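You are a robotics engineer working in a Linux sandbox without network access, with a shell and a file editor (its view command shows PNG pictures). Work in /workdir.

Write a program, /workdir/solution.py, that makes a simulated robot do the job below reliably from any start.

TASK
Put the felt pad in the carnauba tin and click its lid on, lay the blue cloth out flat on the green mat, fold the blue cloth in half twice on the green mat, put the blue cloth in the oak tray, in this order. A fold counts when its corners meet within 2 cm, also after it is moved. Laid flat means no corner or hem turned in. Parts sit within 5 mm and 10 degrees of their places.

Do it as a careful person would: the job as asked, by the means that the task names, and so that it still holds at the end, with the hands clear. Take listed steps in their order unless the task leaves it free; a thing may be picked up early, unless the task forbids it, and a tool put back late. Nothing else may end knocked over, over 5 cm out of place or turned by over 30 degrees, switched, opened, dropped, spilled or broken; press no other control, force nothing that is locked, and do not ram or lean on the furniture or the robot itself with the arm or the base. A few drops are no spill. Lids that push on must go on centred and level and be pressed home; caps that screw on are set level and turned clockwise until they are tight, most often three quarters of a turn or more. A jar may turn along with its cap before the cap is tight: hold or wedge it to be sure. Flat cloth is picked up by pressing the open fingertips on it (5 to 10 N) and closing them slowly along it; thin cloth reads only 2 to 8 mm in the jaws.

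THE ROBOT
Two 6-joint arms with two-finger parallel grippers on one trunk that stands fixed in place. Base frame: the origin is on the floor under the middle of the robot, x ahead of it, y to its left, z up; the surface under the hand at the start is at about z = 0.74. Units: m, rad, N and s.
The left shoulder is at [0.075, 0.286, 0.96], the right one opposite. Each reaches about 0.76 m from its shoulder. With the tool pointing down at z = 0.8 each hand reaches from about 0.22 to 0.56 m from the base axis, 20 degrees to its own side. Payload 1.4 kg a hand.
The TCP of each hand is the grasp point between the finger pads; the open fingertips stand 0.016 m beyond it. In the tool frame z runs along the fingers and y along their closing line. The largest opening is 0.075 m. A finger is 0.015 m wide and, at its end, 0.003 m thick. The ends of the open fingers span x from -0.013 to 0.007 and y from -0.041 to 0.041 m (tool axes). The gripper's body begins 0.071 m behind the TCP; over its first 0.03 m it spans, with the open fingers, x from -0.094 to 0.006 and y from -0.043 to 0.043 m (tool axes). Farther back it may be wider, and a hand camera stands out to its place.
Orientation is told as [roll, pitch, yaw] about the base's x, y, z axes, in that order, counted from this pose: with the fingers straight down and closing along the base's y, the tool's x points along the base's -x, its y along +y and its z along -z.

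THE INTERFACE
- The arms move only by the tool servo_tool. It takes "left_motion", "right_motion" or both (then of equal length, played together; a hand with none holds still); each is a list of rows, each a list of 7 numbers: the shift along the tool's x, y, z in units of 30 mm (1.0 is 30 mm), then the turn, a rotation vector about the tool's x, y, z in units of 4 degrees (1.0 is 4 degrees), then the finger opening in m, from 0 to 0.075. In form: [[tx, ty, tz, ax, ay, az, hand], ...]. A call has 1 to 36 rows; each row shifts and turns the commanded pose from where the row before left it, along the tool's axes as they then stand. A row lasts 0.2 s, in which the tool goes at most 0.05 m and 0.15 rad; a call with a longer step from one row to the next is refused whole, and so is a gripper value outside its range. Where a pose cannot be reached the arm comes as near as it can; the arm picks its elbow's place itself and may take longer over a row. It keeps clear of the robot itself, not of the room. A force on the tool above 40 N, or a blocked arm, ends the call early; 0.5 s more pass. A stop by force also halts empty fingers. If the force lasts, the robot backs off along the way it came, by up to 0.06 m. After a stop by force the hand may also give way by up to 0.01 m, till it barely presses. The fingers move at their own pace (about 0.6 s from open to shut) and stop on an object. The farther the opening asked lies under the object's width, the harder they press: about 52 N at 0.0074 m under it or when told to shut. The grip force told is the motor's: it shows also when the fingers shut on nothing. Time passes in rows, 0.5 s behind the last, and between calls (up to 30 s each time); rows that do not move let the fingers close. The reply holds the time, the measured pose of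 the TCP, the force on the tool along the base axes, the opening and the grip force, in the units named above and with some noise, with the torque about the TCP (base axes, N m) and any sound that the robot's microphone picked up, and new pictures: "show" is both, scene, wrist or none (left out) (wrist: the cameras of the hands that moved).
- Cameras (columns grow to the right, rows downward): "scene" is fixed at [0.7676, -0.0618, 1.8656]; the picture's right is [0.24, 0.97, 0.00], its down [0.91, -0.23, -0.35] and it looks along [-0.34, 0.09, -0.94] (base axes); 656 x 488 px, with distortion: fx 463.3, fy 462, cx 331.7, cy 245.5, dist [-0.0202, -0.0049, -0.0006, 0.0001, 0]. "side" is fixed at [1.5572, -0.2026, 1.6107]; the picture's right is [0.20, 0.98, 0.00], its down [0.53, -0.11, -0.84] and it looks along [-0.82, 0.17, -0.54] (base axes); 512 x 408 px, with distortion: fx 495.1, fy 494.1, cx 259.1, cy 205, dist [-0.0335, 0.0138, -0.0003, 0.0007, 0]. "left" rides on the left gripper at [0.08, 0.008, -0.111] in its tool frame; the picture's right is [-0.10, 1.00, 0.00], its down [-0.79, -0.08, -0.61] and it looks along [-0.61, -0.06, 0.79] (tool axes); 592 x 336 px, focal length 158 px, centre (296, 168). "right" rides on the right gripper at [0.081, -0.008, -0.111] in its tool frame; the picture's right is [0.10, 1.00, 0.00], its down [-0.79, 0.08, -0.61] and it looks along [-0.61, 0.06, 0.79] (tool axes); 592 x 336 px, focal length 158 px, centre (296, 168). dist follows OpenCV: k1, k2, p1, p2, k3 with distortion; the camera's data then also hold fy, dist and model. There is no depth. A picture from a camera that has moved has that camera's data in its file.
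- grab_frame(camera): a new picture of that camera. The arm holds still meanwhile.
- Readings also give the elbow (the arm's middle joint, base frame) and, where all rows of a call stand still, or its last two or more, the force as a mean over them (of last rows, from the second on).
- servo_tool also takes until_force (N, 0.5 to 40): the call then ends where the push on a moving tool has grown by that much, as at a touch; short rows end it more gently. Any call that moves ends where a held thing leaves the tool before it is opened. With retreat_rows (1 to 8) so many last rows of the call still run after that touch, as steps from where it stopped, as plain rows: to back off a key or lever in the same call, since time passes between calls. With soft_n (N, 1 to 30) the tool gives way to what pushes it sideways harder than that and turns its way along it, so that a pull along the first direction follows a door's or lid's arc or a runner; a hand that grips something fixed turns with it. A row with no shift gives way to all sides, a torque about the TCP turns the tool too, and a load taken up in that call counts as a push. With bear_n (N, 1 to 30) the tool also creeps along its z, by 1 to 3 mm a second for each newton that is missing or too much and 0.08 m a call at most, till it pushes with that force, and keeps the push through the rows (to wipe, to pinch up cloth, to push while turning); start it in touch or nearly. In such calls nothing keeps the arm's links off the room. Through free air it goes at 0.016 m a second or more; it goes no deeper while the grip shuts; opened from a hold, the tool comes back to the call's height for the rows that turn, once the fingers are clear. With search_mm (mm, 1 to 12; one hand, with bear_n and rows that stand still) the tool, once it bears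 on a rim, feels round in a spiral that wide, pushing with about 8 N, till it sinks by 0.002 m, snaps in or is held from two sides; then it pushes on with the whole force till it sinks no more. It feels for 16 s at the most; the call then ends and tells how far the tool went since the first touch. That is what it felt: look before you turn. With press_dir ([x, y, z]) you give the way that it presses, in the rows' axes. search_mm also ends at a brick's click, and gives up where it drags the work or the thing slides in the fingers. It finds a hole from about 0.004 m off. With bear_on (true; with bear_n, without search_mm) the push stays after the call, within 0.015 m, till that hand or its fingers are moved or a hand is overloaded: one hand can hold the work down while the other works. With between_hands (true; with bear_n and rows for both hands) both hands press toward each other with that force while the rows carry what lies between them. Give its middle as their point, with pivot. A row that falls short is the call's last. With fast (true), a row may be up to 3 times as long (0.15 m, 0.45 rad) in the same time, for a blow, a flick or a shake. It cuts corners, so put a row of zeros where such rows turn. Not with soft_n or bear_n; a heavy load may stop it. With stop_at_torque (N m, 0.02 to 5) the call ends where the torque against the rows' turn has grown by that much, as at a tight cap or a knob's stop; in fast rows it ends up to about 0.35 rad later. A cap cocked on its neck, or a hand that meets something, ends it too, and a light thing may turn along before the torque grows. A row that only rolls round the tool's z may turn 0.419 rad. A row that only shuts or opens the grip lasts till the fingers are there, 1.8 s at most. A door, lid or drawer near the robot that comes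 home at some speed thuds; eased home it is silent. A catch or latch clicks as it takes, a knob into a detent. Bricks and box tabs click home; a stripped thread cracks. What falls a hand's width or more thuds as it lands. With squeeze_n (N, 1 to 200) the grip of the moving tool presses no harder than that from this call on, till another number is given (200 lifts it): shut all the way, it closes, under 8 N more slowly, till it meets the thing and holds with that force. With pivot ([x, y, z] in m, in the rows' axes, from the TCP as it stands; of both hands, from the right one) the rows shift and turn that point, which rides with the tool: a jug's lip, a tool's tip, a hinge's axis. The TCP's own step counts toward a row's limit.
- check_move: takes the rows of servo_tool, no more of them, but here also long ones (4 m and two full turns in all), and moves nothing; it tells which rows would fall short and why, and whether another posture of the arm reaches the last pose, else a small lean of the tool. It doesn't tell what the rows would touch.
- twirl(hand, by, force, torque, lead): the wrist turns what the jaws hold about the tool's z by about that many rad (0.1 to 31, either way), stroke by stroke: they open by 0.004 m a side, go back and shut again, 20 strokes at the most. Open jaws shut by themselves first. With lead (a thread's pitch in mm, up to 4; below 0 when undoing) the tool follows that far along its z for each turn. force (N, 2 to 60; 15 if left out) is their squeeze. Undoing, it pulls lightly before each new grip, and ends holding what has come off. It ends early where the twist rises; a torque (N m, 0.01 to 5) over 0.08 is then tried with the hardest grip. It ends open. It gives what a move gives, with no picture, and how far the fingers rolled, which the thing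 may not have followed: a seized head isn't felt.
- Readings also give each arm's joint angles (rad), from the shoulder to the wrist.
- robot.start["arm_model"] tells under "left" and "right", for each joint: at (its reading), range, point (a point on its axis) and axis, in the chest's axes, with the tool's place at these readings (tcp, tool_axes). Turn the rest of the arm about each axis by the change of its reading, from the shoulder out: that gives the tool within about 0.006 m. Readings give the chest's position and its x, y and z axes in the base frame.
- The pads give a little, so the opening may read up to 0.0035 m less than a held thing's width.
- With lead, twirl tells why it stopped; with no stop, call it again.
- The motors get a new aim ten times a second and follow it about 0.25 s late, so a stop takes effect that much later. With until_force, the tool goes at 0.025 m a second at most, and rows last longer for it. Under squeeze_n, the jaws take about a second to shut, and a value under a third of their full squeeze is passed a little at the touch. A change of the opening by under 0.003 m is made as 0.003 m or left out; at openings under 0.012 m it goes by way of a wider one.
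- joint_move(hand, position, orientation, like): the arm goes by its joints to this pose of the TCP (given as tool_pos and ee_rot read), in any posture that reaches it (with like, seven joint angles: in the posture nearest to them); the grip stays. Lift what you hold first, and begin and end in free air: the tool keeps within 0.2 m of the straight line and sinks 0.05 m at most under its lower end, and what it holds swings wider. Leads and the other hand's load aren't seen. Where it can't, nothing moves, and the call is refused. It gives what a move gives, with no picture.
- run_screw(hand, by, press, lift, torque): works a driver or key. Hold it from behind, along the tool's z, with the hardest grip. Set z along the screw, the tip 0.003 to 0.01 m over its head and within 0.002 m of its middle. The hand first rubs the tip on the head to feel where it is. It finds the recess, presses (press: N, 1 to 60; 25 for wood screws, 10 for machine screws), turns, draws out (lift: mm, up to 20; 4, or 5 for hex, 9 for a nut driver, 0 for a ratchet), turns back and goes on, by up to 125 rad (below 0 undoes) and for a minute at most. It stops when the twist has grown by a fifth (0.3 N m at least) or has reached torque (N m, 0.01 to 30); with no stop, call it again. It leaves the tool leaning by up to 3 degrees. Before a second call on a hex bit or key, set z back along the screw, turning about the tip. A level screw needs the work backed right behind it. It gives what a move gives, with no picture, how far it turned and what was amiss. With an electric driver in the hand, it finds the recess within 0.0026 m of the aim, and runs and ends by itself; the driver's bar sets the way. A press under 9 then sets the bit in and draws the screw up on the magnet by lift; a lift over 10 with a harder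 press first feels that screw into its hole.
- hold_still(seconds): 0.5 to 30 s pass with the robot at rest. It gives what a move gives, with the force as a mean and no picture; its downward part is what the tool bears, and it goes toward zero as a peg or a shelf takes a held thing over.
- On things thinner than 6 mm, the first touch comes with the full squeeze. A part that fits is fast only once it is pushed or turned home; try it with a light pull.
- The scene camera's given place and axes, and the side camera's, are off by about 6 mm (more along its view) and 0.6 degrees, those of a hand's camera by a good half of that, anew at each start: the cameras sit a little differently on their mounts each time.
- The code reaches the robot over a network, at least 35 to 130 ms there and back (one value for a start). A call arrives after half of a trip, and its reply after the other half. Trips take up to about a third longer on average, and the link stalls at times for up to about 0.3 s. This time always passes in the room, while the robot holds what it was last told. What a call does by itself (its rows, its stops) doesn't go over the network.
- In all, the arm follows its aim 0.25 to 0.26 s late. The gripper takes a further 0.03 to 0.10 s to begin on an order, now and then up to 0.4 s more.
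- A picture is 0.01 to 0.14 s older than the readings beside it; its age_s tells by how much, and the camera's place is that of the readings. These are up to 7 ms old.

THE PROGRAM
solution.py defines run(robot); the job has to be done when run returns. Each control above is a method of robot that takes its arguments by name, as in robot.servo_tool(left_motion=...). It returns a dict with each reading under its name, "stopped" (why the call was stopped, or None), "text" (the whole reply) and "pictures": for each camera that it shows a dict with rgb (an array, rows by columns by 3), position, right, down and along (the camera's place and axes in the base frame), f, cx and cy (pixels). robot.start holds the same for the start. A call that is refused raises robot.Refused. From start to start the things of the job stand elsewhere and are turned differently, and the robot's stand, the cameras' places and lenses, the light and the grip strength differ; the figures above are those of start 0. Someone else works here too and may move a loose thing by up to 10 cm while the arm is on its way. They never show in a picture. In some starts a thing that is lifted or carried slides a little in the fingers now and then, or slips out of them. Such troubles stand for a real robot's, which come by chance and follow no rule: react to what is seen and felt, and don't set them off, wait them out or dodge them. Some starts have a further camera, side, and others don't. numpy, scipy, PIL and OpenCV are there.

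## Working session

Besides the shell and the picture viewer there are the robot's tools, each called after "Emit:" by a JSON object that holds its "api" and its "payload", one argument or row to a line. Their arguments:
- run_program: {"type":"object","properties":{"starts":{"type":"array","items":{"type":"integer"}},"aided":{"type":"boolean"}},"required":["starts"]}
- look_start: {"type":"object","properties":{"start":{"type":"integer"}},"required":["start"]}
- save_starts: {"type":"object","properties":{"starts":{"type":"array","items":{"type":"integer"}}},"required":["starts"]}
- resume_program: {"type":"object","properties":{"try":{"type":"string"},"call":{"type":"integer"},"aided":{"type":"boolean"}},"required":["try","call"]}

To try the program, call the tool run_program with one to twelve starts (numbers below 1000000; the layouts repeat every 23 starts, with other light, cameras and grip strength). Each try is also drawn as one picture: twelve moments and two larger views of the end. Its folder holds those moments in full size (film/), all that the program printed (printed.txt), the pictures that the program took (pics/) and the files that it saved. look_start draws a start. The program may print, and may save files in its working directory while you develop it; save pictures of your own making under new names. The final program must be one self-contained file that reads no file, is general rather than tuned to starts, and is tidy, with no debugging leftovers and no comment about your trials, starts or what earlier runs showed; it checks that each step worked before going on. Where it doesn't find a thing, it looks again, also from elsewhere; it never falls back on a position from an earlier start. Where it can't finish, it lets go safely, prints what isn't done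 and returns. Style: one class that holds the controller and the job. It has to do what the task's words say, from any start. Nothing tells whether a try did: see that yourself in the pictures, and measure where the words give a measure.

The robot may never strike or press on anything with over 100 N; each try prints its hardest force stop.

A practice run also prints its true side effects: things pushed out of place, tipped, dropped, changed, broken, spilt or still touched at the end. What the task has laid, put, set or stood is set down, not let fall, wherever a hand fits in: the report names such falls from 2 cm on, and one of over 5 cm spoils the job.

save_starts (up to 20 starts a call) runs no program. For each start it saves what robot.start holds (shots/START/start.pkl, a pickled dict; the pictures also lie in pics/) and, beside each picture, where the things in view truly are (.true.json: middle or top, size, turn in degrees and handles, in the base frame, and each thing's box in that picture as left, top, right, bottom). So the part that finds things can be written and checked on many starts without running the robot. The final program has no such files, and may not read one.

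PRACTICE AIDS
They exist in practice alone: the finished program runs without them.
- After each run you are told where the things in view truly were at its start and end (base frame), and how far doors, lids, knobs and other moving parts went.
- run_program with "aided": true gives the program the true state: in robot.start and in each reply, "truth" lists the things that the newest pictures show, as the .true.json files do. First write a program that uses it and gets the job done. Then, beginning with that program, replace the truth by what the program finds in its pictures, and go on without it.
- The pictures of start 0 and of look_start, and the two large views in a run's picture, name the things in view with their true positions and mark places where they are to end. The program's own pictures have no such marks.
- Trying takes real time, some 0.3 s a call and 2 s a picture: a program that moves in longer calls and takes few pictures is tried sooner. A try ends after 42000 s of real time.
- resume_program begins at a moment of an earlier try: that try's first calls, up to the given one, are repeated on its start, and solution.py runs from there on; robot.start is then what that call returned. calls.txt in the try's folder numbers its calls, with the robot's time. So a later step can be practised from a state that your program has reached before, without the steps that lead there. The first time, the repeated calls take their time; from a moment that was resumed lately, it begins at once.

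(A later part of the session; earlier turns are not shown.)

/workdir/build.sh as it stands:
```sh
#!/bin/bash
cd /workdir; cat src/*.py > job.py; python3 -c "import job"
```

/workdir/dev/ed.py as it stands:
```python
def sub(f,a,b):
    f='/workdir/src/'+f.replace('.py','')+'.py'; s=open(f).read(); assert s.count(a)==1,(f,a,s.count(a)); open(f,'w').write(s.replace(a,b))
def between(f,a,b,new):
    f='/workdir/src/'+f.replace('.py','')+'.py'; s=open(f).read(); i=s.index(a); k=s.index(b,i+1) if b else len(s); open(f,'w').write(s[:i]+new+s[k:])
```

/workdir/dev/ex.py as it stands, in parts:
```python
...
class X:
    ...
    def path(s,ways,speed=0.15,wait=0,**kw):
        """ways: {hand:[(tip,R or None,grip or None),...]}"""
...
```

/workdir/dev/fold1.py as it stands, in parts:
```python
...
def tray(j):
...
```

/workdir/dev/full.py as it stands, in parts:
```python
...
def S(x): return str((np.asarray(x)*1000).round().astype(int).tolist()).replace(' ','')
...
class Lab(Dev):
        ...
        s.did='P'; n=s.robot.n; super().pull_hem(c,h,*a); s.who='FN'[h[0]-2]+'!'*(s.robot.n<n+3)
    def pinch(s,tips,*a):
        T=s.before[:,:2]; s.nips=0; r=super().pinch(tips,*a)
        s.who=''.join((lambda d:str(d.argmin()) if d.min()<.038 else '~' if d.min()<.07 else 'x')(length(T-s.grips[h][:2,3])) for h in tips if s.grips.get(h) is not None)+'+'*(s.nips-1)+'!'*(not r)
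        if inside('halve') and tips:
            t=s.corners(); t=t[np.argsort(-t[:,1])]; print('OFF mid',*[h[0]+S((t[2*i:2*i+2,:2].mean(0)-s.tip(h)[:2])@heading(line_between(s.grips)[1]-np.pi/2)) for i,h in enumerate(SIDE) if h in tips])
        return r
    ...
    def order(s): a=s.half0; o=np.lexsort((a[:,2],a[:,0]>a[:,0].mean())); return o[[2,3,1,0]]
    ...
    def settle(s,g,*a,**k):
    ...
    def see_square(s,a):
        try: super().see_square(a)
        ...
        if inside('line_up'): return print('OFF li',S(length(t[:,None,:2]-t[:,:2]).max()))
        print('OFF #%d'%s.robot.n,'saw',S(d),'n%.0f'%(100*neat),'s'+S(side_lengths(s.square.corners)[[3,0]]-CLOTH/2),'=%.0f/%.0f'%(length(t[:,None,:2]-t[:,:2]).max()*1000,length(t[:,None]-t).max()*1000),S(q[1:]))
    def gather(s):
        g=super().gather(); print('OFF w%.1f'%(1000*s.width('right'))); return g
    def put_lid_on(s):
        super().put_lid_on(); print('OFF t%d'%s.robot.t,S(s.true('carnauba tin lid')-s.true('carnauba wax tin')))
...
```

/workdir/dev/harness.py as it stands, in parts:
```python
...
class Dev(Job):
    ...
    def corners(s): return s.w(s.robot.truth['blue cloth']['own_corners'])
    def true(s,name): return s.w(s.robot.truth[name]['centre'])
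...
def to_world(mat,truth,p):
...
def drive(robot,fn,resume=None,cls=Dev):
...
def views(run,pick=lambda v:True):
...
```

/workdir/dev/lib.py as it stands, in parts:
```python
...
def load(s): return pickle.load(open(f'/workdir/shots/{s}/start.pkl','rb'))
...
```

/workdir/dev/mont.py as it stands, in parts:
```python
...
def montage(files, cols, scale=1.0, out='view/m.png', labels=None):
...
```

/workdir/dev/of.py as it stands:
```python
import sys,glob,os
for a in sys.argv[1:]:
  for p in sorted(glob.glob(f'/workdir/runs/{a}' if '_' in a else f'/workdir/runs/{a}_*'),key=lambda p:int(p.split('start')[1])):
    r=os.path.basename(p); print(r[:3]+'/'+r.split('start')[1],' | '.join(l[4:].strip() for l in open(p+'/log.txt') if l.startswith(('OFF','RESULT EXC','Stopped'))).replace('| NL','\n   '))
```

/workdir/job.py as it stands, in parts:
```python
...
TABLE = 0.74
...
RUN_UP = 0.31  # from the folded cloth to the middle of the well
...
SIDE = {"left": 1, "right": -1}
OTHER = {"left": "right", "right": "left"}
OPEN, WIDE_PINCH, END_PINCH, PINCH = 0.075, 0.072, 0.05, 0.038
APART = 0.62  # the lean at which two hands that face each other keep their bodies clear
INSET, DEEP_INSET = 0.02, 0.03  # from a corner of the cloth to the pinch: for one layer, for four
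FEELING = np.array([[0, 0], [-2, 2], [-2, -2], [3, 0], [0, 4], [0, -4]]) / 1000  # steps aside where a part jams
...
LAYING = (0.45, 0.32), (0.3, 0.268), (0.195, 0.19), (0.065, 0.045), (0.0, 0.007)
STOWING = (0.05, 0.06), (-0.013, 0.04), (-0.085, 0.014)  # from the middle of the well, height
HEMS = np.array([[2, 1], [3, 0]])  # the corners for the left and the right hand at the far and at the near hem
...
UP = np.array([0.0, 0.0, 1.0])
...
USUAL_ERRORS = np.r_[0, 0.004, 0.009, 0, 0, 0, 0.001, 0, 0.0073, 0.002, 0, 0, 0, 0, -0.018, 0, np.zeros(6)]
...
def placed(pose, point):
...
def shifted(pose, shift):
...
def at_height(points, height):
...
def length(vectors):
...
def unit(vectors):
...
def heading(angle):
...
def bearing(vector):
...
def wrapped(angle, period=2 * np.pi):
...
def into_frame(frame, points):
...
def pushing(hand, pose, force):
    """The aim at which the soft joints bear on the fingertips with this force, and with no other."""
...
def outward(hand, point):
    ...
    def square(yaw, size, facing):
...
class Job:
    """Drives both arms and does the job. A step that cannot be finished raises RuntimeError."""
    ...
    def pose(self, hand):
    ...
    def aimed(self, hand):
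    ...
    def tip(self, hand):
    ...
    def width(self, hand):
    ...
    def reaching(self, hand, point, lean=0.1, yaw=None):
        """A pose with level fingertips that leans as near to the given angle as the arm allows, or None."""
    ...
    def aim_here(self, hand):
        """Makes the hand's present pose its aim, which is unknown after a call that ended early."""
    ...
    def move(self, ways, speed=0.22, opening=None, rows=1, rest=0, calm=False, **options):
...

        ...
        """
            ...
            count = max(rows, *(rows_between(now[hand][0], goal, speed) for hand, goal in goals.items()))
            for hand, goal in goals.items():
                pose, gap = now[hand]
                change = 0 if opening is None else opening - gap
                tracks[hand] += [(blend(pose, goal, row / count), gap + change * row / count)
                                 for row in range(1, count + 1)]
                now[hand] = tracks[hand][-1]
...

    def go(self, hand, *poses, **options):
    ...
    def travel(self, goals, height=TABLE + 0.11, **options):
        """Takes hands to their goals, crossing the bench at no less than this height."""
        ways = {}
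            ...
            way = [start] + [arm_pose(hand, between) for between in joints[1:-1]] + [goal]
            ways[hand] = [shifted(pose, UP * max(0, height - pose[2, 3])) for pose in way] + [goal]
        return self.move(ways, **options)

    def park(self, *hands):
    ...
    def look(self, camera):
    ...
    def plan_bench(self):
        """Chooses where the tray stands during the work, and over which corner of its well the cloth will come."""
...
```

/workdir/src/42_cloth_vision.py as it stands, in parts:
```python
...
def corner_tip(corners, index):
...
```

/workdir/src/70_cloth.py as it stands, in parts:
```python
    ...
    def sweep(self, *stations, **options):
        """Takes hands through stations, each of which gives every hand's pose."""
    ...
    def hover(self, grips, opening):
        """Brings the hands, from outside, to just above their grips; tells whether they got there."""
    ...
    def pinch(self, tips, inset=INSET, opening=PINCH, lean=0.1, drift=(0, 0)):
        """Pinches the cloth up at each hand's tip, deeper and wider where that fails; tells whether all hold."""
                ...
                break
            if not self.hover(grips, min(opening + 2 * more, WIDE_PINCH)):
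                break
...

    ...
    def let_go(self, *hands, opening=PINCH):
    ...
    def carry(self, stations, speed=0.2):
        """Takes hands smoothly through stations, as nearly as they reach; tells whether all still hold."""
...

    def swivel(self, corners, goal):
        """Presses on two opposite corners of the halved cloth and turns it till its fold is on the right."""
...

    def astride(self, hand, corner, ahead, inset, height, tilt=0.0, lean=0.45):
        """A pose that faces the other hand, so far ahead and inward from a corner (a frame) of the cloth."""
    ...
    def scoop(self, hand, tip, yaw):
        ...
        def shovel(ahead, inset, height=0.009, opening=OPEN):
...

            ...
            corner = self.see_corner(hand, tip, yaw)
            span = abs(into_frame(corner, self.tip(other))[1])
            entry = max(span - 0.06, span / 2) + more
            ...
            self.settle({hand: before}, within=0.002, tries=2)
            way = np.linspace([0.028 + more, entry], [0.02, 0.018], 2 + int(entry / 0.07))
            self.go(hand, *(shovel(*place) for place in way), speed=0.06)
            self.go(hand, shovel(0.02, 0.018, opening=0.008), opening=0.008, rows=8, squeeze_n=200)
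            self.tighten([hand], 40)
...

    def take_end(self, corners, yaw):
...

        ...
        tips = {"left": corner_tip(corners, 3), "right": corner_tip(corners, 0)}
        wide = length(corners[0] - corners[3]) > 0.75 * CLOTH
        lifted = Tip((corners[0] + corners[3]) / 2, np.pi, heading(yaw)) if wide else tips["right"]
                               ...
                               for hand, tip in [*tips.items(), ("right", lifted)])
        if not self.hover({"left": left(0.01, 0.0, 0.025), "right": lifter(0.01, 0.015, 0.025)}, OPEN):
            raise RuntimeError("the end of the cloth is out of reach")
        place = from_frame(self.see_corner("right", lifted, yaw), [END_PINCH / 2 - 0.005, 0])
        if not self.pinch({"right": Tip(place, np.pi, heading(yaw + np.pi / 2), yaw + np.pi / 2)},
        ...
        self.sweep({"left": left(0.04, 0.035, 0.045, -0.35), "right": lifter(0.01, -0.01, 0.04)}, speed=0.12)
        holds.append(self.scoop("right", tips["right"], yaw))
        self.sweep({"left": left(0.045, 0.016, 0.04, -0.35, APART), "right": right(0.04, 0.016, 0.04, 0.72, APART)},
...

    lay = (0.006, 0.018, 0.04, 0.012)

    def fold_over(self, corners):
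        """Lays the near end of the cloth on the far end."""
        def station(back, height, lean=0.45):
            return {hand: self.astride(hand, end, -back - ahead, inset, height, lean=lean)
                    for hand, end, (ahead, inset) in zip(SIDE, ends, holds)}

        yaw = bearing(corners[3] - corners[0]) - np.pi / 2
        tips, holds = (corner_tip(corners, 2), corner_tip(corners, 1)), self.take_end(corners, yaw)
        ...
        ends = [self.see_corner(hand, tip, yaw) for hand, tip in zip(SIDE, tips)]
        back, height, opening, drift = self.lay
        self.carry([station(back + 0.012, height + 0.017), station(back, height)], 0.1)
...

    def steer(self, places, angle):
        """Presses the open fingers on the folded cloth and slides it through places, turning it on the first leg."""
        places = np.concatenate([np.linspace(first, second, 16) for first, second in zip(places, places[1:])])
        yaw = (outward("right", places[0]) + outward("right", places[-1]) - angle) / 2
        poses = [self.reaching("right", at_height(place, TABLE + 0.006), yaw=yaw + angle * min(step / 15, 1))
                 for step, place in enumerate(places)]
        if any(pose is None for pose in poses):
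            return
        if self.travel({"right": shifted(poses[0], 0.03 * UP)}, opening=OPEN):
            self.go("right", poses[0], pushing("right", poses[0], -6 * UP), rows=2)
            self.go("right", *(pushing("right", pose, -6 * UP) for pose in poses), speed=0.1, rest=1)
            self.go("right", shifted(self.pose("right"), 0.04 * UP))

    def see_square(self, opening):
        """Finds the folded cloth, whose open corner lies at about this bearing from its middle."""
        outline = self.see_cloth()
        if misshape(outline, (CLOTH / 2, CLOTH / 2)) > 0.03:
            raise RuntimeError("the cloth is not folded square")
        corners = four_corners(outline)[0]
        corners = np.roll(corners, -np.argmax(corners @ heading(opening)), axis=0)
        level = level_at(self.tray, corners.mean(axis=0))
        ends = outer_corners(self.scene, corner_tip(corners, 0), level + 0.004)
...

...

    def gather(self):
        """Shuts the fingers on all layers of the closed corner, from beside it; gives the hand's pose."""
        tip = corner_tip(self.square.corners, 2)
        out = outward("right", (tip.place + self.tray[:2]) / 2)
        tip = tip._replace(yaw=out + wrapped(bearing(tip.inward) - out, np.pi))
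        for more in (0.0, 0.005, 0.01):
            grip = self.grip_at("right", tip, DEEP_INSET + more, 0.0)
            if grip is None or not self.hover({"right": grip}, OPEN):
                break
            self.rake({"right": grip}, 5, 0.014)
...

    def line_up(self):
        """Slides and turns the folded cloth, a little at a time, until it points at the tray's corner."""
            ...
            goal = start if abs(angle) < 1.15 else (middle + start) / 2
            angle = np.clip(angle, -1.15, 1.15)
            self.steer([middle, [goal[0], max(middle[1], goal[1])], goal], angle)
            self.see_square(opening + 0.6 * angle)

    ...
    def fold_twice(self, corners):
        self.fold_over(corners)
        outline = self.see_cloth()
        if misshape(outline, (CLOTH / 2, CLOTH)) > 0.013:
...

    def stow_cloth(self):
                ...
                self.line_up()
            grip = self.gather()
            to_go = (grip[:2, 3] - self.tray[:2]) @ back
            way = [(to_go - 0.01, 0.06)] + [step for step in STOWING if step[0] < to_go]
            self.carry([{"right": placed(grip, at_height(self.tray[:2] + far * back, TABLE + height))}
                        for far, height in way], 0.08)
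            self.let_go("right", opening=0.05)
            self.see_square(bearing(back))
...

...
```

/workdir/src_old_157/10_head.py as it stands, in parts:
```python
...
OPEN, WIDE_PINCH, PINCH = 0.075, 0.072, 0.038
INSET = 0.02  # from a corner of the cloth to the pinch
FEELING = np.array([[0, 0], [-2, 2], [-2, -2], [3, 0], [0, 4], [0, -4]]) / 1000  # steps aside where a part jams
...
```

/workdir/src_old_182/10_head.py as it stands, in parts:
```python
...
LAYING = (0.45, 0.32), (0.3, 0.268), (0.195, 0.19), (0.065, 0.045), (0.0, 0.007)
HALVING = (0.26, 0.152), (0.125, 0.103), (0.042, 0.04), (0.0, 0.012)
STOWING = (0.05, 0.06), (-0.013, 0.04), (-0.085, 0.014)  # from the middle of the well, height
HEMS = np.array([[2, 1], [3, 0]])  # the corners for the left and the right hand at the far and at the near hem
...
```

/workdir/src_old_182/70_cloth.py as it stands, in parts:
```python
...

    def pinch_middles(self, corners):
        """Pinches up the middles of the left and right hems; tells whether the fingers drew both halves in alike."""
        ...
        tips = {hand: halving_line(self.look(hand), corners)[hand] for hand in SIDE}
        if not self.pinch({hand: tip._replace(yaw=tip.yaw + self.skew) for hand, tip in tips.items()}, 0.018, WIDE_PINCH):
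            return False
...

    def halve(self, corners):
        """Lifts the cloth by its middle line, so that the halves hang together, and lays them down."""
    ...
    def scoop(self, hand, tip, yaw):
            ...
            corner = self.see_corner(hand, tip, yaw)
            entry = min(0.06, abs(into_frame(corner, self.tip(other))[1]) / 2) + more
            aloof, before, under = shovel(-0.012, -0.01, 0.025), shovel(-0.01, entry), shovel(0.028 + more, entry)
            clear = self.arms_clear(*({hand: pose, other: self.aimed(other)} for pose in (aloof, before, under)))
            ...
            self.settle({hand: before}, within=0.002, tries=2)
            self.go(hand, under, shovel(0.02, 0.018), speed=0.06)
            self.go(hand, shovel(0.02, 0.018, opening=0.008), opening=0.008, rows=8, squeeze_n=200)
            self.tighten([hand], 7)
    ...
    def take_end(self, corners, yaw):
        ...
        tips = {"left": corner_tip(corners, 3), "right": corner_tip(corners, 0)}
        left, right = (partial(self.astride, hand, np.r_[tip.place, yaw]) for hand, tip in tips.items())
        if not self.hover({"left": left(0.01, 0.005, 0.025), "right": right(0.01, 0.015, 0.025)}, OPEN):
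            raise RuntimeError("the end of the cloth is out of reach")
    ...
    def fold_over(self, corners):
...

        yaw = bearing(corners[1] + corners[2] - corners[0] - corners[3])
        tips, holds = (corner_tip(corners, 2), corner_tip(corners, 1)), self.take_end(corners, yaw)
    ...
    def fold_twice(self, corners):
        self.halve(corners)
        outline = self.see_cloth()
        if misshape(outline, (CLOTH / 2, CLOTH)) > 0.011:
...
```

View /workdir/view/m.png

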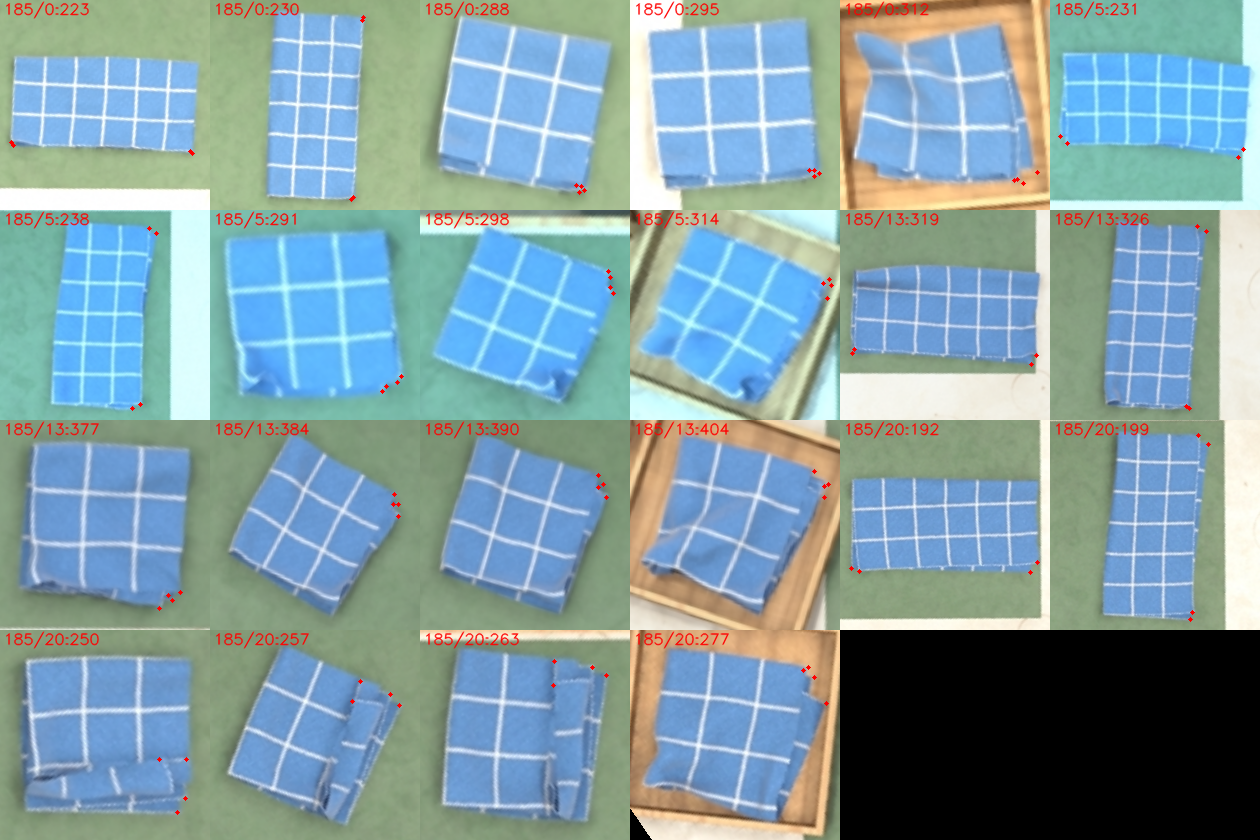

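```bash
cd /workdir && cat > dev/mid.py <<'EOF'
import sys,glob; sys.path.insert(0,'/workdir/dev')
from harness import *
R=[]
for a in sys.argv[1:]:
  for p in sorted(glob.glob(f'/workdir/runs/{a}_*')):
    r=os.path.basename(p); L=open(p+'/log.txt').read().split('\n'); S=None
    for i,l in enumerate(L):
        m=re.match(r'OFF mid l(-?\d+) r(-?\d+)',l)
        if not m: continue
        calls=[x for x in L[max(0,i-14):i] if x.startswith('#')]
        k=[x for x in calls if len(re.findall(r'w7\d\.\d',x))==2]
        if not k: continue
        n=int(k[-1][1:].split()[0]); S=S or pickle.load(open(p+'/states.pkl','rb'))
        def J(n): j=Job.__new__(Job); j.__dict__.update(S[n]); return j
        j0,j1,j2=J(n-1),J(n),J(n+1)
        for h,o in zip(SIDE,m.groups()):
            s=SIDE[h]; t=[np.degrees(s*j.pose(h)[2,1]) for j in (j0,j1,j2)]
            R.append([int(o),*t,1000*(j1.tip(h)-j1.grips[h][:3,3])[0],1000*(j2.tip(h)-j1.tip(h))[0],100*j1.reading[h+'_ft_torque'][1],j1.reading[h+'_wrist_force'][2],s]); 
            if abs(int(o))>4: print(r,n,h[0],np.round(R[-1],1))
R=np.array(R); print(len(R),'mean',R.mean(0).round(1),'std',R.std(0).round(1)); print(np.corrcoef(R.T)[0].round(2), np.corrcoef(R[:,0],R[:,3]-R[:,2])[0,1])
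EOF
python dev/mid.py 171 174 182 170 168
```

```text
174_start1 541 r [10.  -0.  -0.1  0.2 -0.5  1.2  2.  10.2 -1. ]
174_start13 301 r [  5.   -0.3  -0.3   0.1  -2.5   1.5 -30.   10.2  -1. ]
174_start18 255 r [  5.   -0.2  -0.3   0.1   0.    2.8 -30.   11.7  -1. ]
174_start20 628 r [ -8.    0.1  -0.6  -0.2  -2.8   2.9 -35.    8.8  -1. ]
174_start20 695 r [-6.   0.3 -0.1 -0.1 -1.8  0.9  2.  10.5 -1. ]
174_start22 569 r [-7.   0.5 -0.1  0.2 -0.3  0.1 -5.  12.6 -1. ]
174_start22 646 l [-5.  -0.  -0.3 -0.3  0.7 -1.2 22.  13.3  1. ]
174_start3 527 r [ 7.   0.1  0.   0.1  0.5  0.8 19.  11.7 -1. ]
174_start6 260 l [ 6.  -0.2 -0.2 -0.4 -0.5 -2.4 21.   8.6  1. ]
174_start6 456 l [-7.   0.   0.2 -0.6  1.  -3.4 31.   9.7  1. ]
174_start6 520 l [-6.  -0.3 -0.2 -0.4  0.6 -1.7 31.  10.2  1. ]
174_start6 604 l [-5.  -0.3 -0.2 -0.5 -0.  -0.8 29.  10.6  1. ]
182_start21 208 r [-5.  -0.2  0.   0.3  0.4  1.6  0.   9.3 -1. ]
182_start3 287 l [ 6.  -0.3 -0.  -0.1 -1.1 -1.6  0.   9.1  1. ]
182_start5 186 l [ 7.  -0.4 -0.1  0.  -0.1  0.3  6.  11.2  1. ]
182_start5 186 r [ -7.    0.2  -0.2  -0.   -1.7   0.9 -13.    9.4  -1. ]
182_start5 279 l [ 8.  -0.  -0.   0.1 -0.5  0.3  7.   9.7  1. ]
182_start7 193 r [-6.  -0.  -0.  -0.  -0.4  1.3  1.  10.3 -1. ]
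182_start8 279 l [10.  -0.4 -0.2 -0.   0.1  1.5 -7.   9.2  1. ]
182_start8 354 l [ 5.  -0.1  0.1  0.1  0.  -0.4 21.   9.9  1. ]
78 mean [ 0.3  0.  -0.1 -0.1 -0.3  0.3  9.7 10.3  0. ] std [ 3.7  0.2  0.2  0.2  1.   1.3 20.1  1.   1. ]
[ 1.   -0.25 -0.02  0.16 -0.03  0.04 -0.06 -0.05  0.21] 0.16272526699998968
```

```bash
cd /workdir && cat > /tmp/a.py <<'EOF'
import sys; sys.path.insert(0,'/workdir/dev')
from gv import *
L=[];N=[]
for r,n,h,o in [('174_start13',301,'right',5),('174_start18',255,'right',5),('174_start6',260,'left',6),('174_start6',456,'left',-7),('182_start21',208,'right',-5),('182_start3',287,'left',6),('182_start7',193,'right',-6),('182_start8',279,'left',10),('174_start20',628,'right',-8),('182_start0',176,'right',1),('182_start20',166,'right',0),('182_start2',226,'left',0)]:
    for v in views(r,lambda v:v['camera']==h and -6<v['n']-n<12):
        L.append(cv2.resize(v['rgb'][75:205,166:426,::-1].astype(np.uint8),(364,182),interpolation=cv2.INTER_CUBIC)); N.append('%s:%d %s%d'%(r[:3]+r[9:],v['n'],h[0],o))
montage(L,4,1,labels=N)
EOF
python /tmp/a.py
```

```text
(no output)
```

View /workdir/view/m.png

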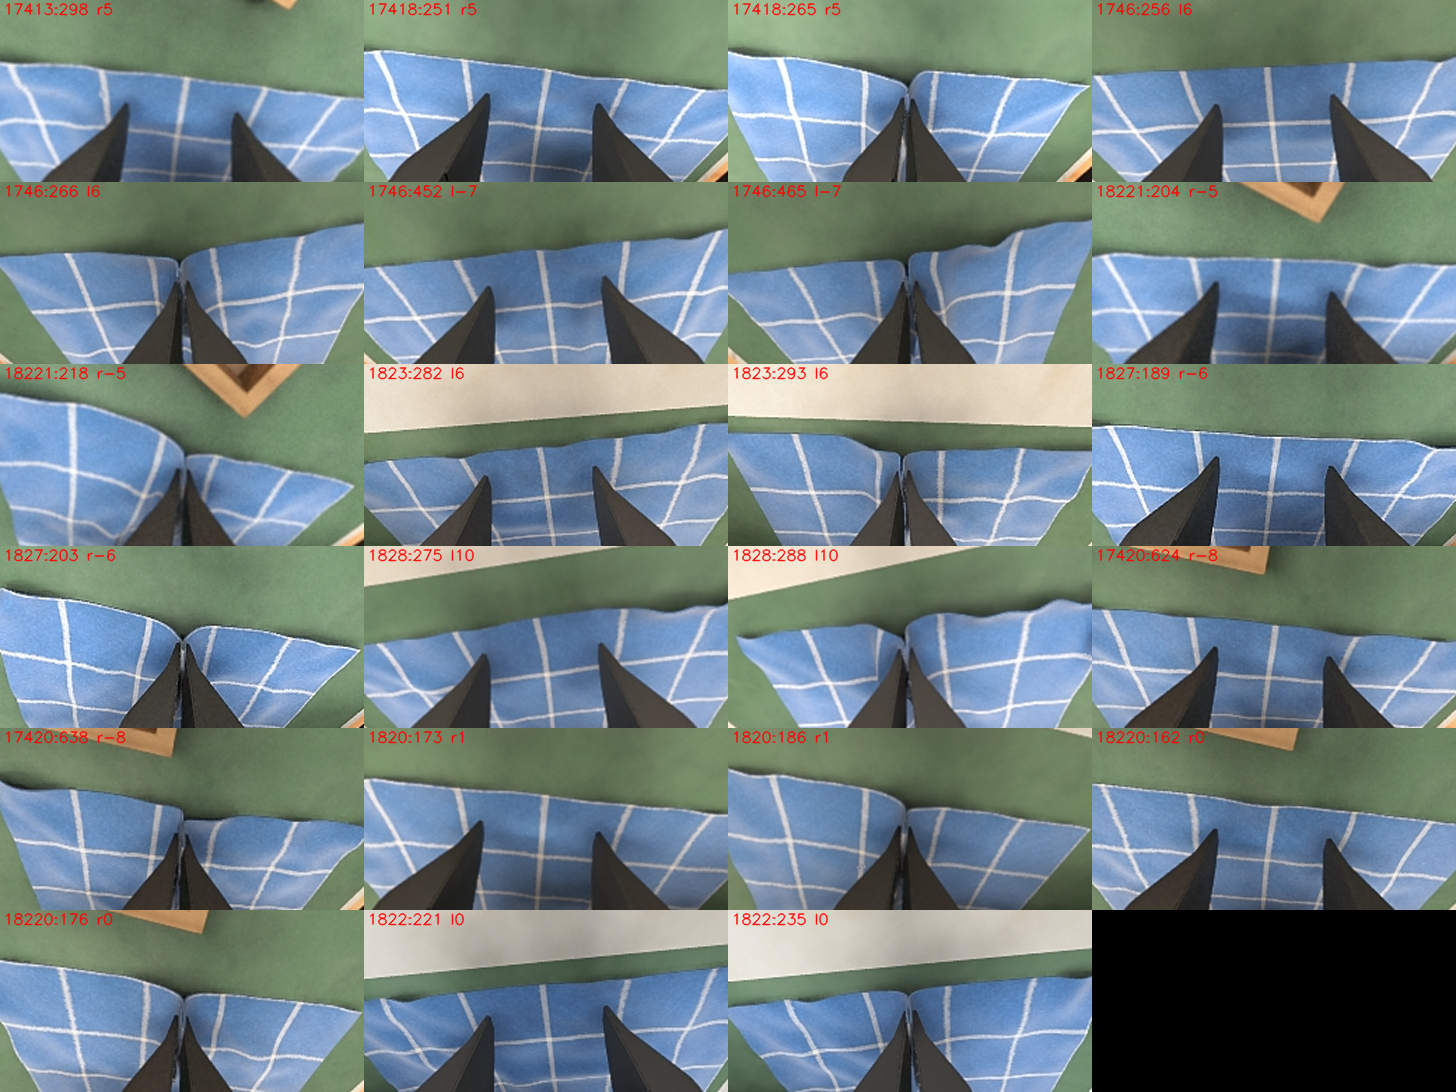

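```bash
cd /workdir && cat > dev/mid2.py <<'EOF'
import sys,glob; sys.path.insert(0,'/workdir/dev')
from harness import *
R=[]
for a in sys.argv[1:]:
  for p in sorted(glob.glob(f'/workdir/runs/{a}_*')):
    if not os.path.exists(p+'/views.pkl'): continue
    V=pickle.load(open(p+'/views.pkl','rb')); V=[v for v in V if v['tag']=='pinch_middles']
    for h in SIDE:
        W=[v for v in V if v['camera']==h]
        for u,v in zip(W,W[1:]):
            if u['widths'][h]>.03 and v['widths'][h]<.01 and v['n']-u['n']<17:
                A,B=[to_world(x['mat'],x['truth'],x['truth']['blue cloth']['own_corners']) for x in (u,v)]; tip=v['hands'][h][:3,3]
                k=np.argsort(length(A-tip))[:2]; k=k[np.argsort(A[k,0])]; d=unit(A[k[1]]-A[k[0]])
                R.append([(B-A)[k[0]]@d,-(B-A)[k[1]]@d,tip[2]-TABLE,v['widths'][h],u['widths'][h]])
R=np.array(R)*1000; print(len(R)); print(np.histogram(R[:,:2],np.arange(14,56,2))[0],'from 14 by 2'); print(np.histogram(R[:,0]-R[:,1],np.arange(-21,22,2))[0],'diff from -21'); print(R.mean(0),R.std(0)); print(np.corrcoef(np.c_[R,abs(R[:,0]-R[:,1])].T)[[0,1,5]].round(2))
EOF
python dev/mid2.py 171 174 182 170 168 166 164 162 160 157 155
```

```text
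78
[ 0  0  0  1  6 13 31 27 36 10  4 10  6  6  5  0  1  0  0  0] from 14 by 2
[ 0  0  0  4  1  3  7  8 10  9  8  9  4  4  4  3  2  1  1  0  0] diff from -21
[30.209 31.356 15.396  3.214 72.104] [5.206 4.879 1.283 0.807 0.647]
[[ 1.    0.08  0.09 -0.02 -0.11  0.35]
 [ 0.08  1.   -0.    0.11  0.15  0.45]
 [ 0.35  0.45 -0.07  0.11  0.08  1.  ]]
```

```bash
cd /workdir && cp -r src src_old_185 && cp src_old_182/42_cloth_vision.py src/ && cat > dev/e.py <<'EOF'
from ed import *
f='70_cloth.py'
old=open('/workdir/src_old_182/70_cloth.py').read()
h=old[old.index('    def pinch_middles'):old.index('    def swivel')]
h=h.replace('{hand: tip._replace(yaw=tip.yaw + self.skew) for hand, tip in tips.items()}','tips').replace('WIDE_PINCH','MIDDLE_PINCH')
sub(f,'    def swivel',h+'    def swivel')
sub(f,'        self.fold_over(corners)\n','        self.halve(corners)\n')
sub('10_head','STOWING =','HALVING = (0.26, 0.152), (0.125, 0.103), (0.042, 0.04), (0.0, 0.012)\nSTOWING =')
sub('10_head','OPEN, WIDE_PINCH, END_PINCH, PINCH = 0.075, 0.072, 0.05, 0.038','OPEN, WIDE_PINCH, MIDDLE_PINCH, END_PINCH, PINCH = 0.075, 0.072, 0.061, 0.05, 0.038')
between(f,'            span = abs(into_frame','            aloof','            entry = min(0.06, abs(into_frame(corner, self.tip(other))[1]) / 2) + more\n')
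between(f,'            way = np.linspace([0.028','            self.go(hand, shovel(0.02, 0.018, opening','            self.go(hand, under, shovel(0.02, 0.018), speed=0.06)\n')
between(f,'        wide = length(corners','        if not self.hover({"left": left','        left, right = (partial(self.astride, hand, np.r_[tip.place, yaw]) for hand, tip in tips.items())\n')
s=open('/workdir/src/70_cloth.py').read().replace('lifter(','right(').replace('"right", lifted, yaw','"right", tips["right"], yaw'); open('/workdir/src/70_cloth.py','w').write(s)
sub(f,'    lay = (0.006, 0.018, 0.04, 0.012)\n\n','')
sub(f,'yaw = bearing(corners[3] - corners[0]) - np.pi / 2','yaw = bearing(corners[1] + corners[2] - corners[0] - corners[3])')
between(f,'        back, height, opening, drift = self.lay','    def steer','''        self.carry([station(0.018, 0.037), station(0.006, 0.02)], 0.1)
        self.settle(station(0.006, 0.02), within=0.002, tries=2)
        self.sweep(station(-0.012, 0.022), opening=0.04, rows=3)
        self.sweep(station(-0.036, 0.014), station(-0.04, 0.06), speed=0.08)

''')
sub('50_ctrl','''        for hand, goal in goals.items():
            start = self.aimed(hand)
''','''        for hand, goal in goals.items():
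            if length((self.aim[hand] - self.read[hand])[:3, 3]) > 0.02:
                self.aim_here(hand)
            start = self.aimed(hand)
''')
sub('50_ctrl','''            ways[hand] = [shifted(pose, UP * max(0, height - pose[2, 3])) for pose in way] + [goal]
''','''            ways[hand] = [shifted(pose, UP * max(0, height - pose[2, 3])) for pose in way]
            ways[hand] += [shifted(goal, UP * np.clip(height - goal[2, 3], 0, above)) for above in (0.04, 0.02, 0)]
''')
sub('50_ctrl','no less than this height."""','no less than this height and coming down slowly."""')
s=open('full.py').read()
s=s.replace("    def pinch(s,tips,*a):","    def halve(s,*a): super().halve(*a); s.did='f1'\n    def pinch(s,tips,*a):")
open('full.py','w').write(s)
EOF
cd dev && python e.py && cd .. && ./build.sh && cat > dev/st.py <<'EOF'
from full import *
class T(Once):
    inset,gap,way,speed=0.016,PINCH,STOWING,0.08
    def rep(s,tag):
        s.look('scene','st'); t=s.corners()[s.order()]; c=s.true('blue cloth'); q=np.c_[into_frame(np.r_[t[0,:2],bearing(t.mean(0)-c)-np.pi/4],t),t[:,2]-t[0,2]]
        print('OFF',tag,'=%.0f/%.0f'%(length(t[:,None,:2]-t[:,:2]).max()*1000,length(t[:,None]-t).max()*1000),S(q[1:]))
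    def stow(s):
        back=heading(s.tray[2]+s.entry); tip=corner_tip(s.square.corners,2)
        out=outward('right',(tip.place+s.tray[:2])/2); tip=tip._replace(yaw=out+wrapped(bearing(tip.inward)-out,np.pi))
        s.rep('0'); print('OFF',s.pinch({'right':tip},s.inset,s.gap,0.0),s.nips,s.width('right')); grip=s.grips['right']; s.rep('pinch')
        to_go=(grip[:2,3]-s.tray[:2])@back
        for far,h in [(to_go-.01,.06)]+list(s.way):
            s.carry([{'right':placed(grip,at_height(s.tray[:2]+far*back,TABLE+h))}],s.speed); s.rep('%.2f'%far)
        s.let_go('right',opening=0.03); s.see_square(bearing(back))
EOF
cat > solution.py <<'EOF'
import sys; sys.path.insert(0,'/workdir/dev')
from st import *
def run(robot): drive(robot,lambda j:j.stow(),resume=('185_start0',295),cls=T)
EOF
```

```text
(no output)
```

Emit:
{"api": "resume_program", "payload": {
  "try": "185_start0",
  "call": 295,
  "aided": true
}}

```text
start 0: the program ran to its end; ended at 488 s after 25 calls; force stops 0; side effects: none; picture: runs/186_start0/film.png
truly, at the start (base frame, m): felt pad middle [0.379, -0.412, 0.757], turned 95.0 degrees; carnauba tin lid middle [0.506, -0.334, 0.765], turned 5.0 degrees; blue cloth middle [0.497, 0.381, 0.759], its own corners [[0.464, 0.439, 0.741], [0.408, 0.352, 0.753], [0.602, 0.358, 0.741], [0.563, 0.501, 0.741]], 25% lying open; green mat top [0.47, 0.02, 0.74], turned -90.0 degrees; oak tray top [0.355, -0.394, 0.748], turned 95.0 degrees; oak tray middle [0.397, -0.39, 0.756], turned 95.0 degrees; carnauba wax tin middle [0.515, -0.429, 0.769], turned 95.0 degrees
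truly, at the end (base frame, m): felt pad middle [0.517, -0.431, 0.777], turned 100.0 degrees; carnauba tin lid middle [0.516, -0.429, 0.787], turned -6.0 degrees; blue cloth middle [0.371, -0.385, 0.752], its own corners [[0.444, -0.294, 0.754], [0.441, -0.29, 0.75], [0.434, -0.304, 0.757], [0.438, -0.306, 0.754]], 26% lying open; green mat top [0.47, 0.02, 0.74], turned -90.0 degrees; oak tray top [0.355, -0.394, 0.748], turned 95.0 degrees; oak tray middle [0.397, -0.39, 0.756], turned 95.0 degrees; carnauba wax tin middle [0.516, -0.429, 0.769], turned 96.0 degrees
 real 132 cpu 1
```

```bash
cd /workdir; python dev/of.py 186; python dev/gv.py 'st|f2' 7 190 186_start0
```

```text
186/0 0 =10/12 [[3,-5,8],[-4,-10,6],[-3,-5,8]] | True 1 0.0027 | pinch =12/14 [[4,-5,8],[-3,-12,6],[-4,-7,8]] | 0.21 =13/14 [[3,-6,7],[-4,-13,5],[-4,-8,8]] | 0.05 =14/15 [[5,-6,6],[-1,-14,5],[-4,-10,5]] | -0.01 =11/27 [[3,4,12],[-3,-5,24],[-5,-2,26]] | -0.09 =17/18 [[3,-4,4],[-5,-17,4],[-9,-13,8]] | #320 saw 11 n71 s[15,2] =16/17 [[3,-4,4],[-5,-16,4],[-9,-13,7]]
```

View /workdir/view/m.png

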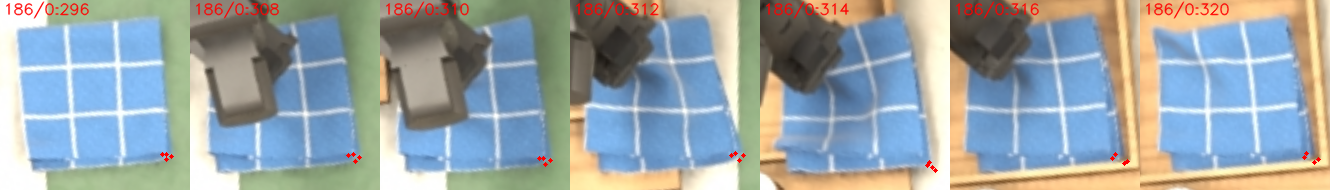

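```bash
cd /workdir && cat > solution.py <<'EOF'
import sys; sys.path.insert(0,'/workdir/dev')
from st import *
class X(T): way=(0.13,0.10),(0.04,0.105),(-0.04,0.065),(-0.1,0.014)
def run(robot): drive(robot,lambda j:j.stow(),resume=('185_start0',295),cls=X)
EOF
```

```text
(no output)
```

Emit:
{"api": "resume_program", "payload": {
  "try": "185_start0",
  "call": 295,
  "aided": true
}}

```text
start 0: the program ran to its end; ended at 488 s after 28 calls; force stops 0; side effects: none; picture: runs/187_start0/film.png
truly, at the start (base frame, m): felt pad middle [0.379, -0.412, 0.757], turned 95.0 degrees; carnauba tin lid middle [0.506, -0.334, 0.765], turned 5.0 degrees; blue cloth middle [0.497, 0.381, 0.759], its own corners [[0.464, 0.439, 0.741], [0.408, 0.352, 0.753], [0.602, 0.358, 0.741], [0.563, 0.501, 0.741]], 25% lying open; green mat top [0.47, 0.02, 0.74], turned -90.0 degrees; oak tray top [0.355, -0.394, 0.748], turned 95.0 degrees; oak tray middle [0.397, -0.39, 0.756], turned 95.0 degrees; carnauba wax tin middle [0.515, -0.429, 0.769], turned 95.0 degrees
truly, at the end (base frame, m): carnauba tin lid middle [0.516, -0.429, 0.787], turned -6.0 degrees; blue cloth middle [0.355, -0.403, 0.753], its own corners [[0.431, -0.317, 0.755], [0.427, -0.311, 0.75], [0.418, -0.321, 0.757], [0.424, -0.325, 0.754]], 26% lying open; green mat top [0.47, 0.02, 0.74], turned -90.0 degrees; oak tray top [0.355, -0.394, 0.748], turned 95.0 degrees; oak tray middle [0.397, -0.39, 0.756], turned 95.0 degrees; carnauba wax tin middle [0.516, -0.429, 0.769], turned 96.0 degrees
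 real 121 cpu 1
```

```bash
cd /workdir && sed -i 's/^class X.*/class X(T): way=(0.13,0.045),(0.04,0.04),(-0.04,0.035),(-0.1,0.022)/' solution.py
```

```text
(no output)
```

Emit:
{"api": "resume_program", "payload": {
  "try": "185_start0",
  "call": 295,
  "aided": true
}}

```text
start 0: the program ran to its end; ended at 489 s after 29 calls; force stops 0; side effects: none; picture: runs/188_start0/film.png
truly, at the start (base frame, m): felt pad middle [0.379, -0.412, 0.757], turned 95.0 degrees; carnauba tin lid middle [0.506, -0.334, 0.765], turned 5.0 degrees; blue cloth middle [0.497, 0.381, 0.759], its own corners [[0.464, 0.439, 0.741], [0.408, 0.352, 0.753], [0.602, 0.358, 0.741], [0.563, 0.501, 0.741]], 25% lying open; green mat top [0.47, 0.02, 0.74], turned -90.0 degrees; oak tray top [0.355, -0.394, 0.748], turned 95.0 degrees; oak tray middle [0.397, -0.39, 0.756], turned 95.0 degrees; carnauba wax tin middle [0.515, -0.429, 0.769], turned 95.0 degrees
truly, at the end (base frame, m): carnauba tin lid middle [0.516, -0.429, 0.787], turned -6.0 degrees; blue cloth middle [0.347, -0.406, 0.752], its own corners [[0.421, -0.32, 0.753], [0.418, -0.316, 0.749], [0.413, -0.321, 0.757], [0.416, -0.326, 0.754]], 26% lying open; green mat top [0.47, 0.02, 0.74], turned -90.0 degrees; oak tray top [0.355, -0.394, 0.748], turned 95.0 degrees; oak tray middle [0.397, -0.39, 0.756], turned 95.0 degrees; carnauba wax tin middle [0.516, -0.429, 0.769], turned 96.0 degrees
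 real 120 cpu 1
```

```bash
cd /workdir; python dev/of.py 187 188; python dev/gv.py 'st|f2' 8 150 187_start0 188_start0
```

```text
187/0 0 =10/12 [[3,-5,8],[-4,-10,6],[-3,-5,8]] | True 1 0.0032 | pinch =11/13 [[4,-6,8],[-3,-11,6],[-4,-7,8]] | 0.21 =12/14 [[4,-7,8],[-4,-12,6],[-4,-7,8]] | 0.13 =12/13 [[3,-6,8],[-3,-11,6],[-6,-7,7]] | 0.04 =14/14 [[6,-5,2],[-1,-12,4],[-8,-7,4]] | -0.04 =12/13 [[4,-7,-1],[-2,-12,-5],[-7,-8,0]] | -0.10 =15/16 [[3,-6,5],[-4,-15,5],[-10,-9,8]] | #323 saw 15 n80 s[12,6] =14/15 [[3,-6,5],[-4,-14,4],[-10,-9,7]]
188/0 0 =10/12 [[3,-5,8],[-4,-10,6],[-3,-5,8]] | True 1 0.0033 | pinch =12/13 [[4,-6,7],[-4,-12,5],[-3,-6,7]] | 0.21 =11/13 [[3,-6,8],[-4,-11,6],[-4,-6,7]] | 0.13 =12/14 [[3,-6,7],[-4,-12,6],[-4,-6,7]] | 0.04 =10/10 [[5,-5,1],[-2,-10,3],[-1,-4,3]] | -0.04 =12/12 [[4,-5,1],[-2,-12,1],[-3,-7,4]] | -0.10 =10/11 [[4,-4,4],[-2,-10,5],[-4,-5,8]] | #324 saw 11 n87 s[8,1] =10/11 [[3,-4,4],[-3,-10,5],[-6,-4,8]]
```

View /workdir/view/m.png

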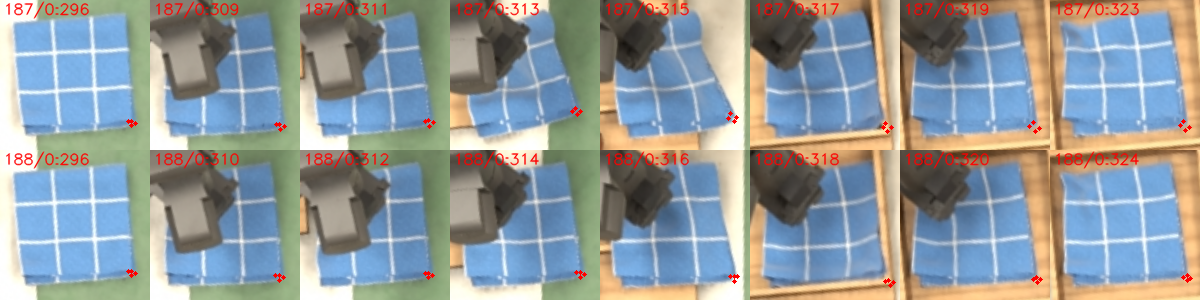

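```bash
cd /workdir && cat > dev/e.py <<'EOF'
from ed import *
f='70_cloth.py'
between(f,'    def gather','    def line_up','')
sub(f,'''            grip = self.gather()
''','''            tip = corner_tip(self.square.corners, 2)
            out = outward("right", (tip.place + self.tray[:2]) / 2)
            tip = tip._replace(yaw=out + wrapped(bearing(tip.inward) - out, np.pi))
            if not self.pinch({"right": tip}, 0.016, PINCH, 0.0):
                raise RuntimeError("the corner of the folded cloth could not be taken")
            grip = self.grips["right"]
''')
sub(f,'(to_go - 0.01, 0.06)','(to_go - 0.015, 0.05)')
sub(f,'self.let_go("right", opening=0.05)','self.let_go("right", opening=0.03)')
sub('10_head','(0.05, 0.06), (-0.013, 0.04), (-0.085, 0.014)','(0.13, 0.047), (0.04, 0.041), (-0.04, 0.035), (-0.097, 0.021)')
sub('10_head','INSET, DEEP_INSET = 0.02, 0.03  # from a corner of the cloth to the pinch: for one layer, for four','INSET = 0.02  # from a corner of the cloth to the pinch')
sub(f,'''self.astride(hand, end, -back - ahead, inset, height, lean=lean)''','''self.astride(hand, end, -back - ahead, inset - 0.002, height, lean=lean)''')
s=open('/workdir/src/70_cloth.py').read().replace('station(0.006, 0.02)','station(0.005, 0.02)'); open('/workdir/src/70_cloth.py','w').write(s)
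between(f,'    def steer','    def see_square','''    def steer(self, places, angle):
        """Presses the open fingers on the folded cloth and slides it through places.

        Turns it on the first leg, by as much of the angle as the arm allows, and tells by how much.
        """
        places = np.concatenate([np.linspace(first, second, 16) for first, second in zip(places, places[1:])])
        for angle, twist in product((angle, angle / 2, 0), (0, -0.3, 0.3, -0.6, 0.6)):
            yaw = (outward("right", places[0]) + outward("right", places[-1]) - angle) / 2 + twist
            poses = [self.reaching("right", at_height(place, TABLE + 0.006), yaw=yaw + angle * min(step / 15, 1))
                     for step, place in enumerate(places)]
            if all(pose is not None for pose in poses):
                break
        else:
            raise RuntimeError("the folded cloth lies out of reach")
        if self.travel({"right": shifted(poses[0], 0.03 * UP)}, opening=OPEN):
            self.go("right", poses[0], pushing("right", poses[0], -6 * UP), rows=2)
            self.go("right", *(pushing("right", pose, -6 * UP) for pose in poses), speed=0.1, rest=1)
            self.go("right", shifted(self.pose("right"), 0.04 * UP))
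        return angle

''')
sub(f,'''            angle = np.clip(angle, -1.15, 1.15)
            self.steer([middle, [goal[0], max(middle[1], goal[1])], goal], angle)
''','''            angle = self.steer([middle, [goal[0], max(middle[1], goal[1])], goal], np.clip(angle, -1.15, 1.15))
''')
s=open('full.py').read()
i=s.index('    def gather'); s=s[:i]+s[s.index('    def put_lid_on'):]
open('full.py','w').write(s)
EOF
cd dev && python e.py && cd .. && ./build.sh && cat > /tmp/a.py <<'EOF'
import sys,json,glob; sys.path.insert(0,'/workdir/dev')
from harness import *
class O(Job):
    def travel(s,*a,**k): return False
for n in range(23):
    T=json.load(open(glob.glob(f'/workdir/shots/{n}/pics/*scene*.true.json')[0])); T=T if isinstance(T,list) else T.get('things',T)
    m=[t for t in T if t['name']=='green mat'][0]['top']; t=[t for t in T if t['name']=='oak tray' and 'top' in t][0]
    j=O.__new__(O); j.errors={h:USUAL_ERRORS for h in SIDE}; j.mat=np.r_[m[:2],0]; j.tray=np.r_[t['top'][:2],np.radians(t['yaw']-90)]
    j.spot=np.clip([0.44,0],j.mat[:2]-.035,j.mat[:2]+.03); j.tray=j.plan_bench()
    mid=np.array([j.spot[0]+.09,np.clip(0,m[1]-.1,m[1]+.1)]); way=j.tray[2]+j.entry; start=j.tray[:2]+RUN_UP*heading(way); a=wrapped(way-np.pi/4); out=[]
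    for k in range(4):
        if abs(a)<.1 and k: break
        goal=start if abs(a)<1.15 else (mid+start)/2
        try: d=j.steer([mid,[goal[0],max(mid[1],goal[1])],goal],np.clip(a,-1.15,1.15))
        except RuntimeError: out.append('X'); break
        out.append(round(float(d),2)); a-=d; mid=goal
    print(n,m[:2],start.round(2),round(j.entry/np.pi*4),out)
EOF
python /tmp/a.py
```

```text
0 [0.47, 0.02] [ 0.55 -0.16] 1 [0.09]
1 [0.52, -0.13] [ 0.48 -0.17] 5 [0.86]
2 [0.42, -0.18] [ 0.48 -0.29] -1 [0.49]
3 [0.42, -0.18] [ 0.35 -0.24] 5 [1.15, 0.18]
4 [0.52, -0.03] [ 0.42 -0.13] 1 [0.98]
5 [0.52, -0.13] [ 0.4  -0.18] 5 [1.15]
6 [0.47, 0.02] [ 0.6  -0.13] 1 [-0.07]
7 [0.47, -0.08] [ 0.6  -0.23] 1 [0.02]
8 [0.47, -0.03] [ 0.35 -0.15] 5 [1.15, 0.33]
9 [0.42, -0.13] [ 0.4  -0.21] 1 [0.59]
10 [0.47, -0.13] [ 0.46 -0.16] 3 [0.65]
11 [0.47, 0.02] [ 0.35 -0.07] 3 [1.15]
12 [0.42, -0.08] [ 0.35 -0.18] 1 [0.99]
13 [0.42, -0.13] [ 0.35 -0.17] 5 [1.15]
14 [0.52, 0.02] [ 0.4  -0.18] 1 [1.15, 0.21]
15 [0.52, -0.03] [ 0.43 -0.14] 1 [1.05]
16 [0.57, -0.13] [ 0.66 -0.17] 5 [0.47]
17 [0.47, -0.08] [ 0.37 -0.2 ] 1 [1.15]
18 [0.47, -0.13] [ 0.6  -0.26] -1 [0.28]
19 [0.52, -0.13] [ 0.52 -0.21] -1 [0.96]
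20 [0.52, -0.18] [ 0.4  -0.24] 5 [1.15, 0.28]
21 [0.52, -0.08] [ 0.4  -0.12] 5 [1.15]
22 [0.52, -0.08] [ 0.56 -0.12] 3 [0.49]
```

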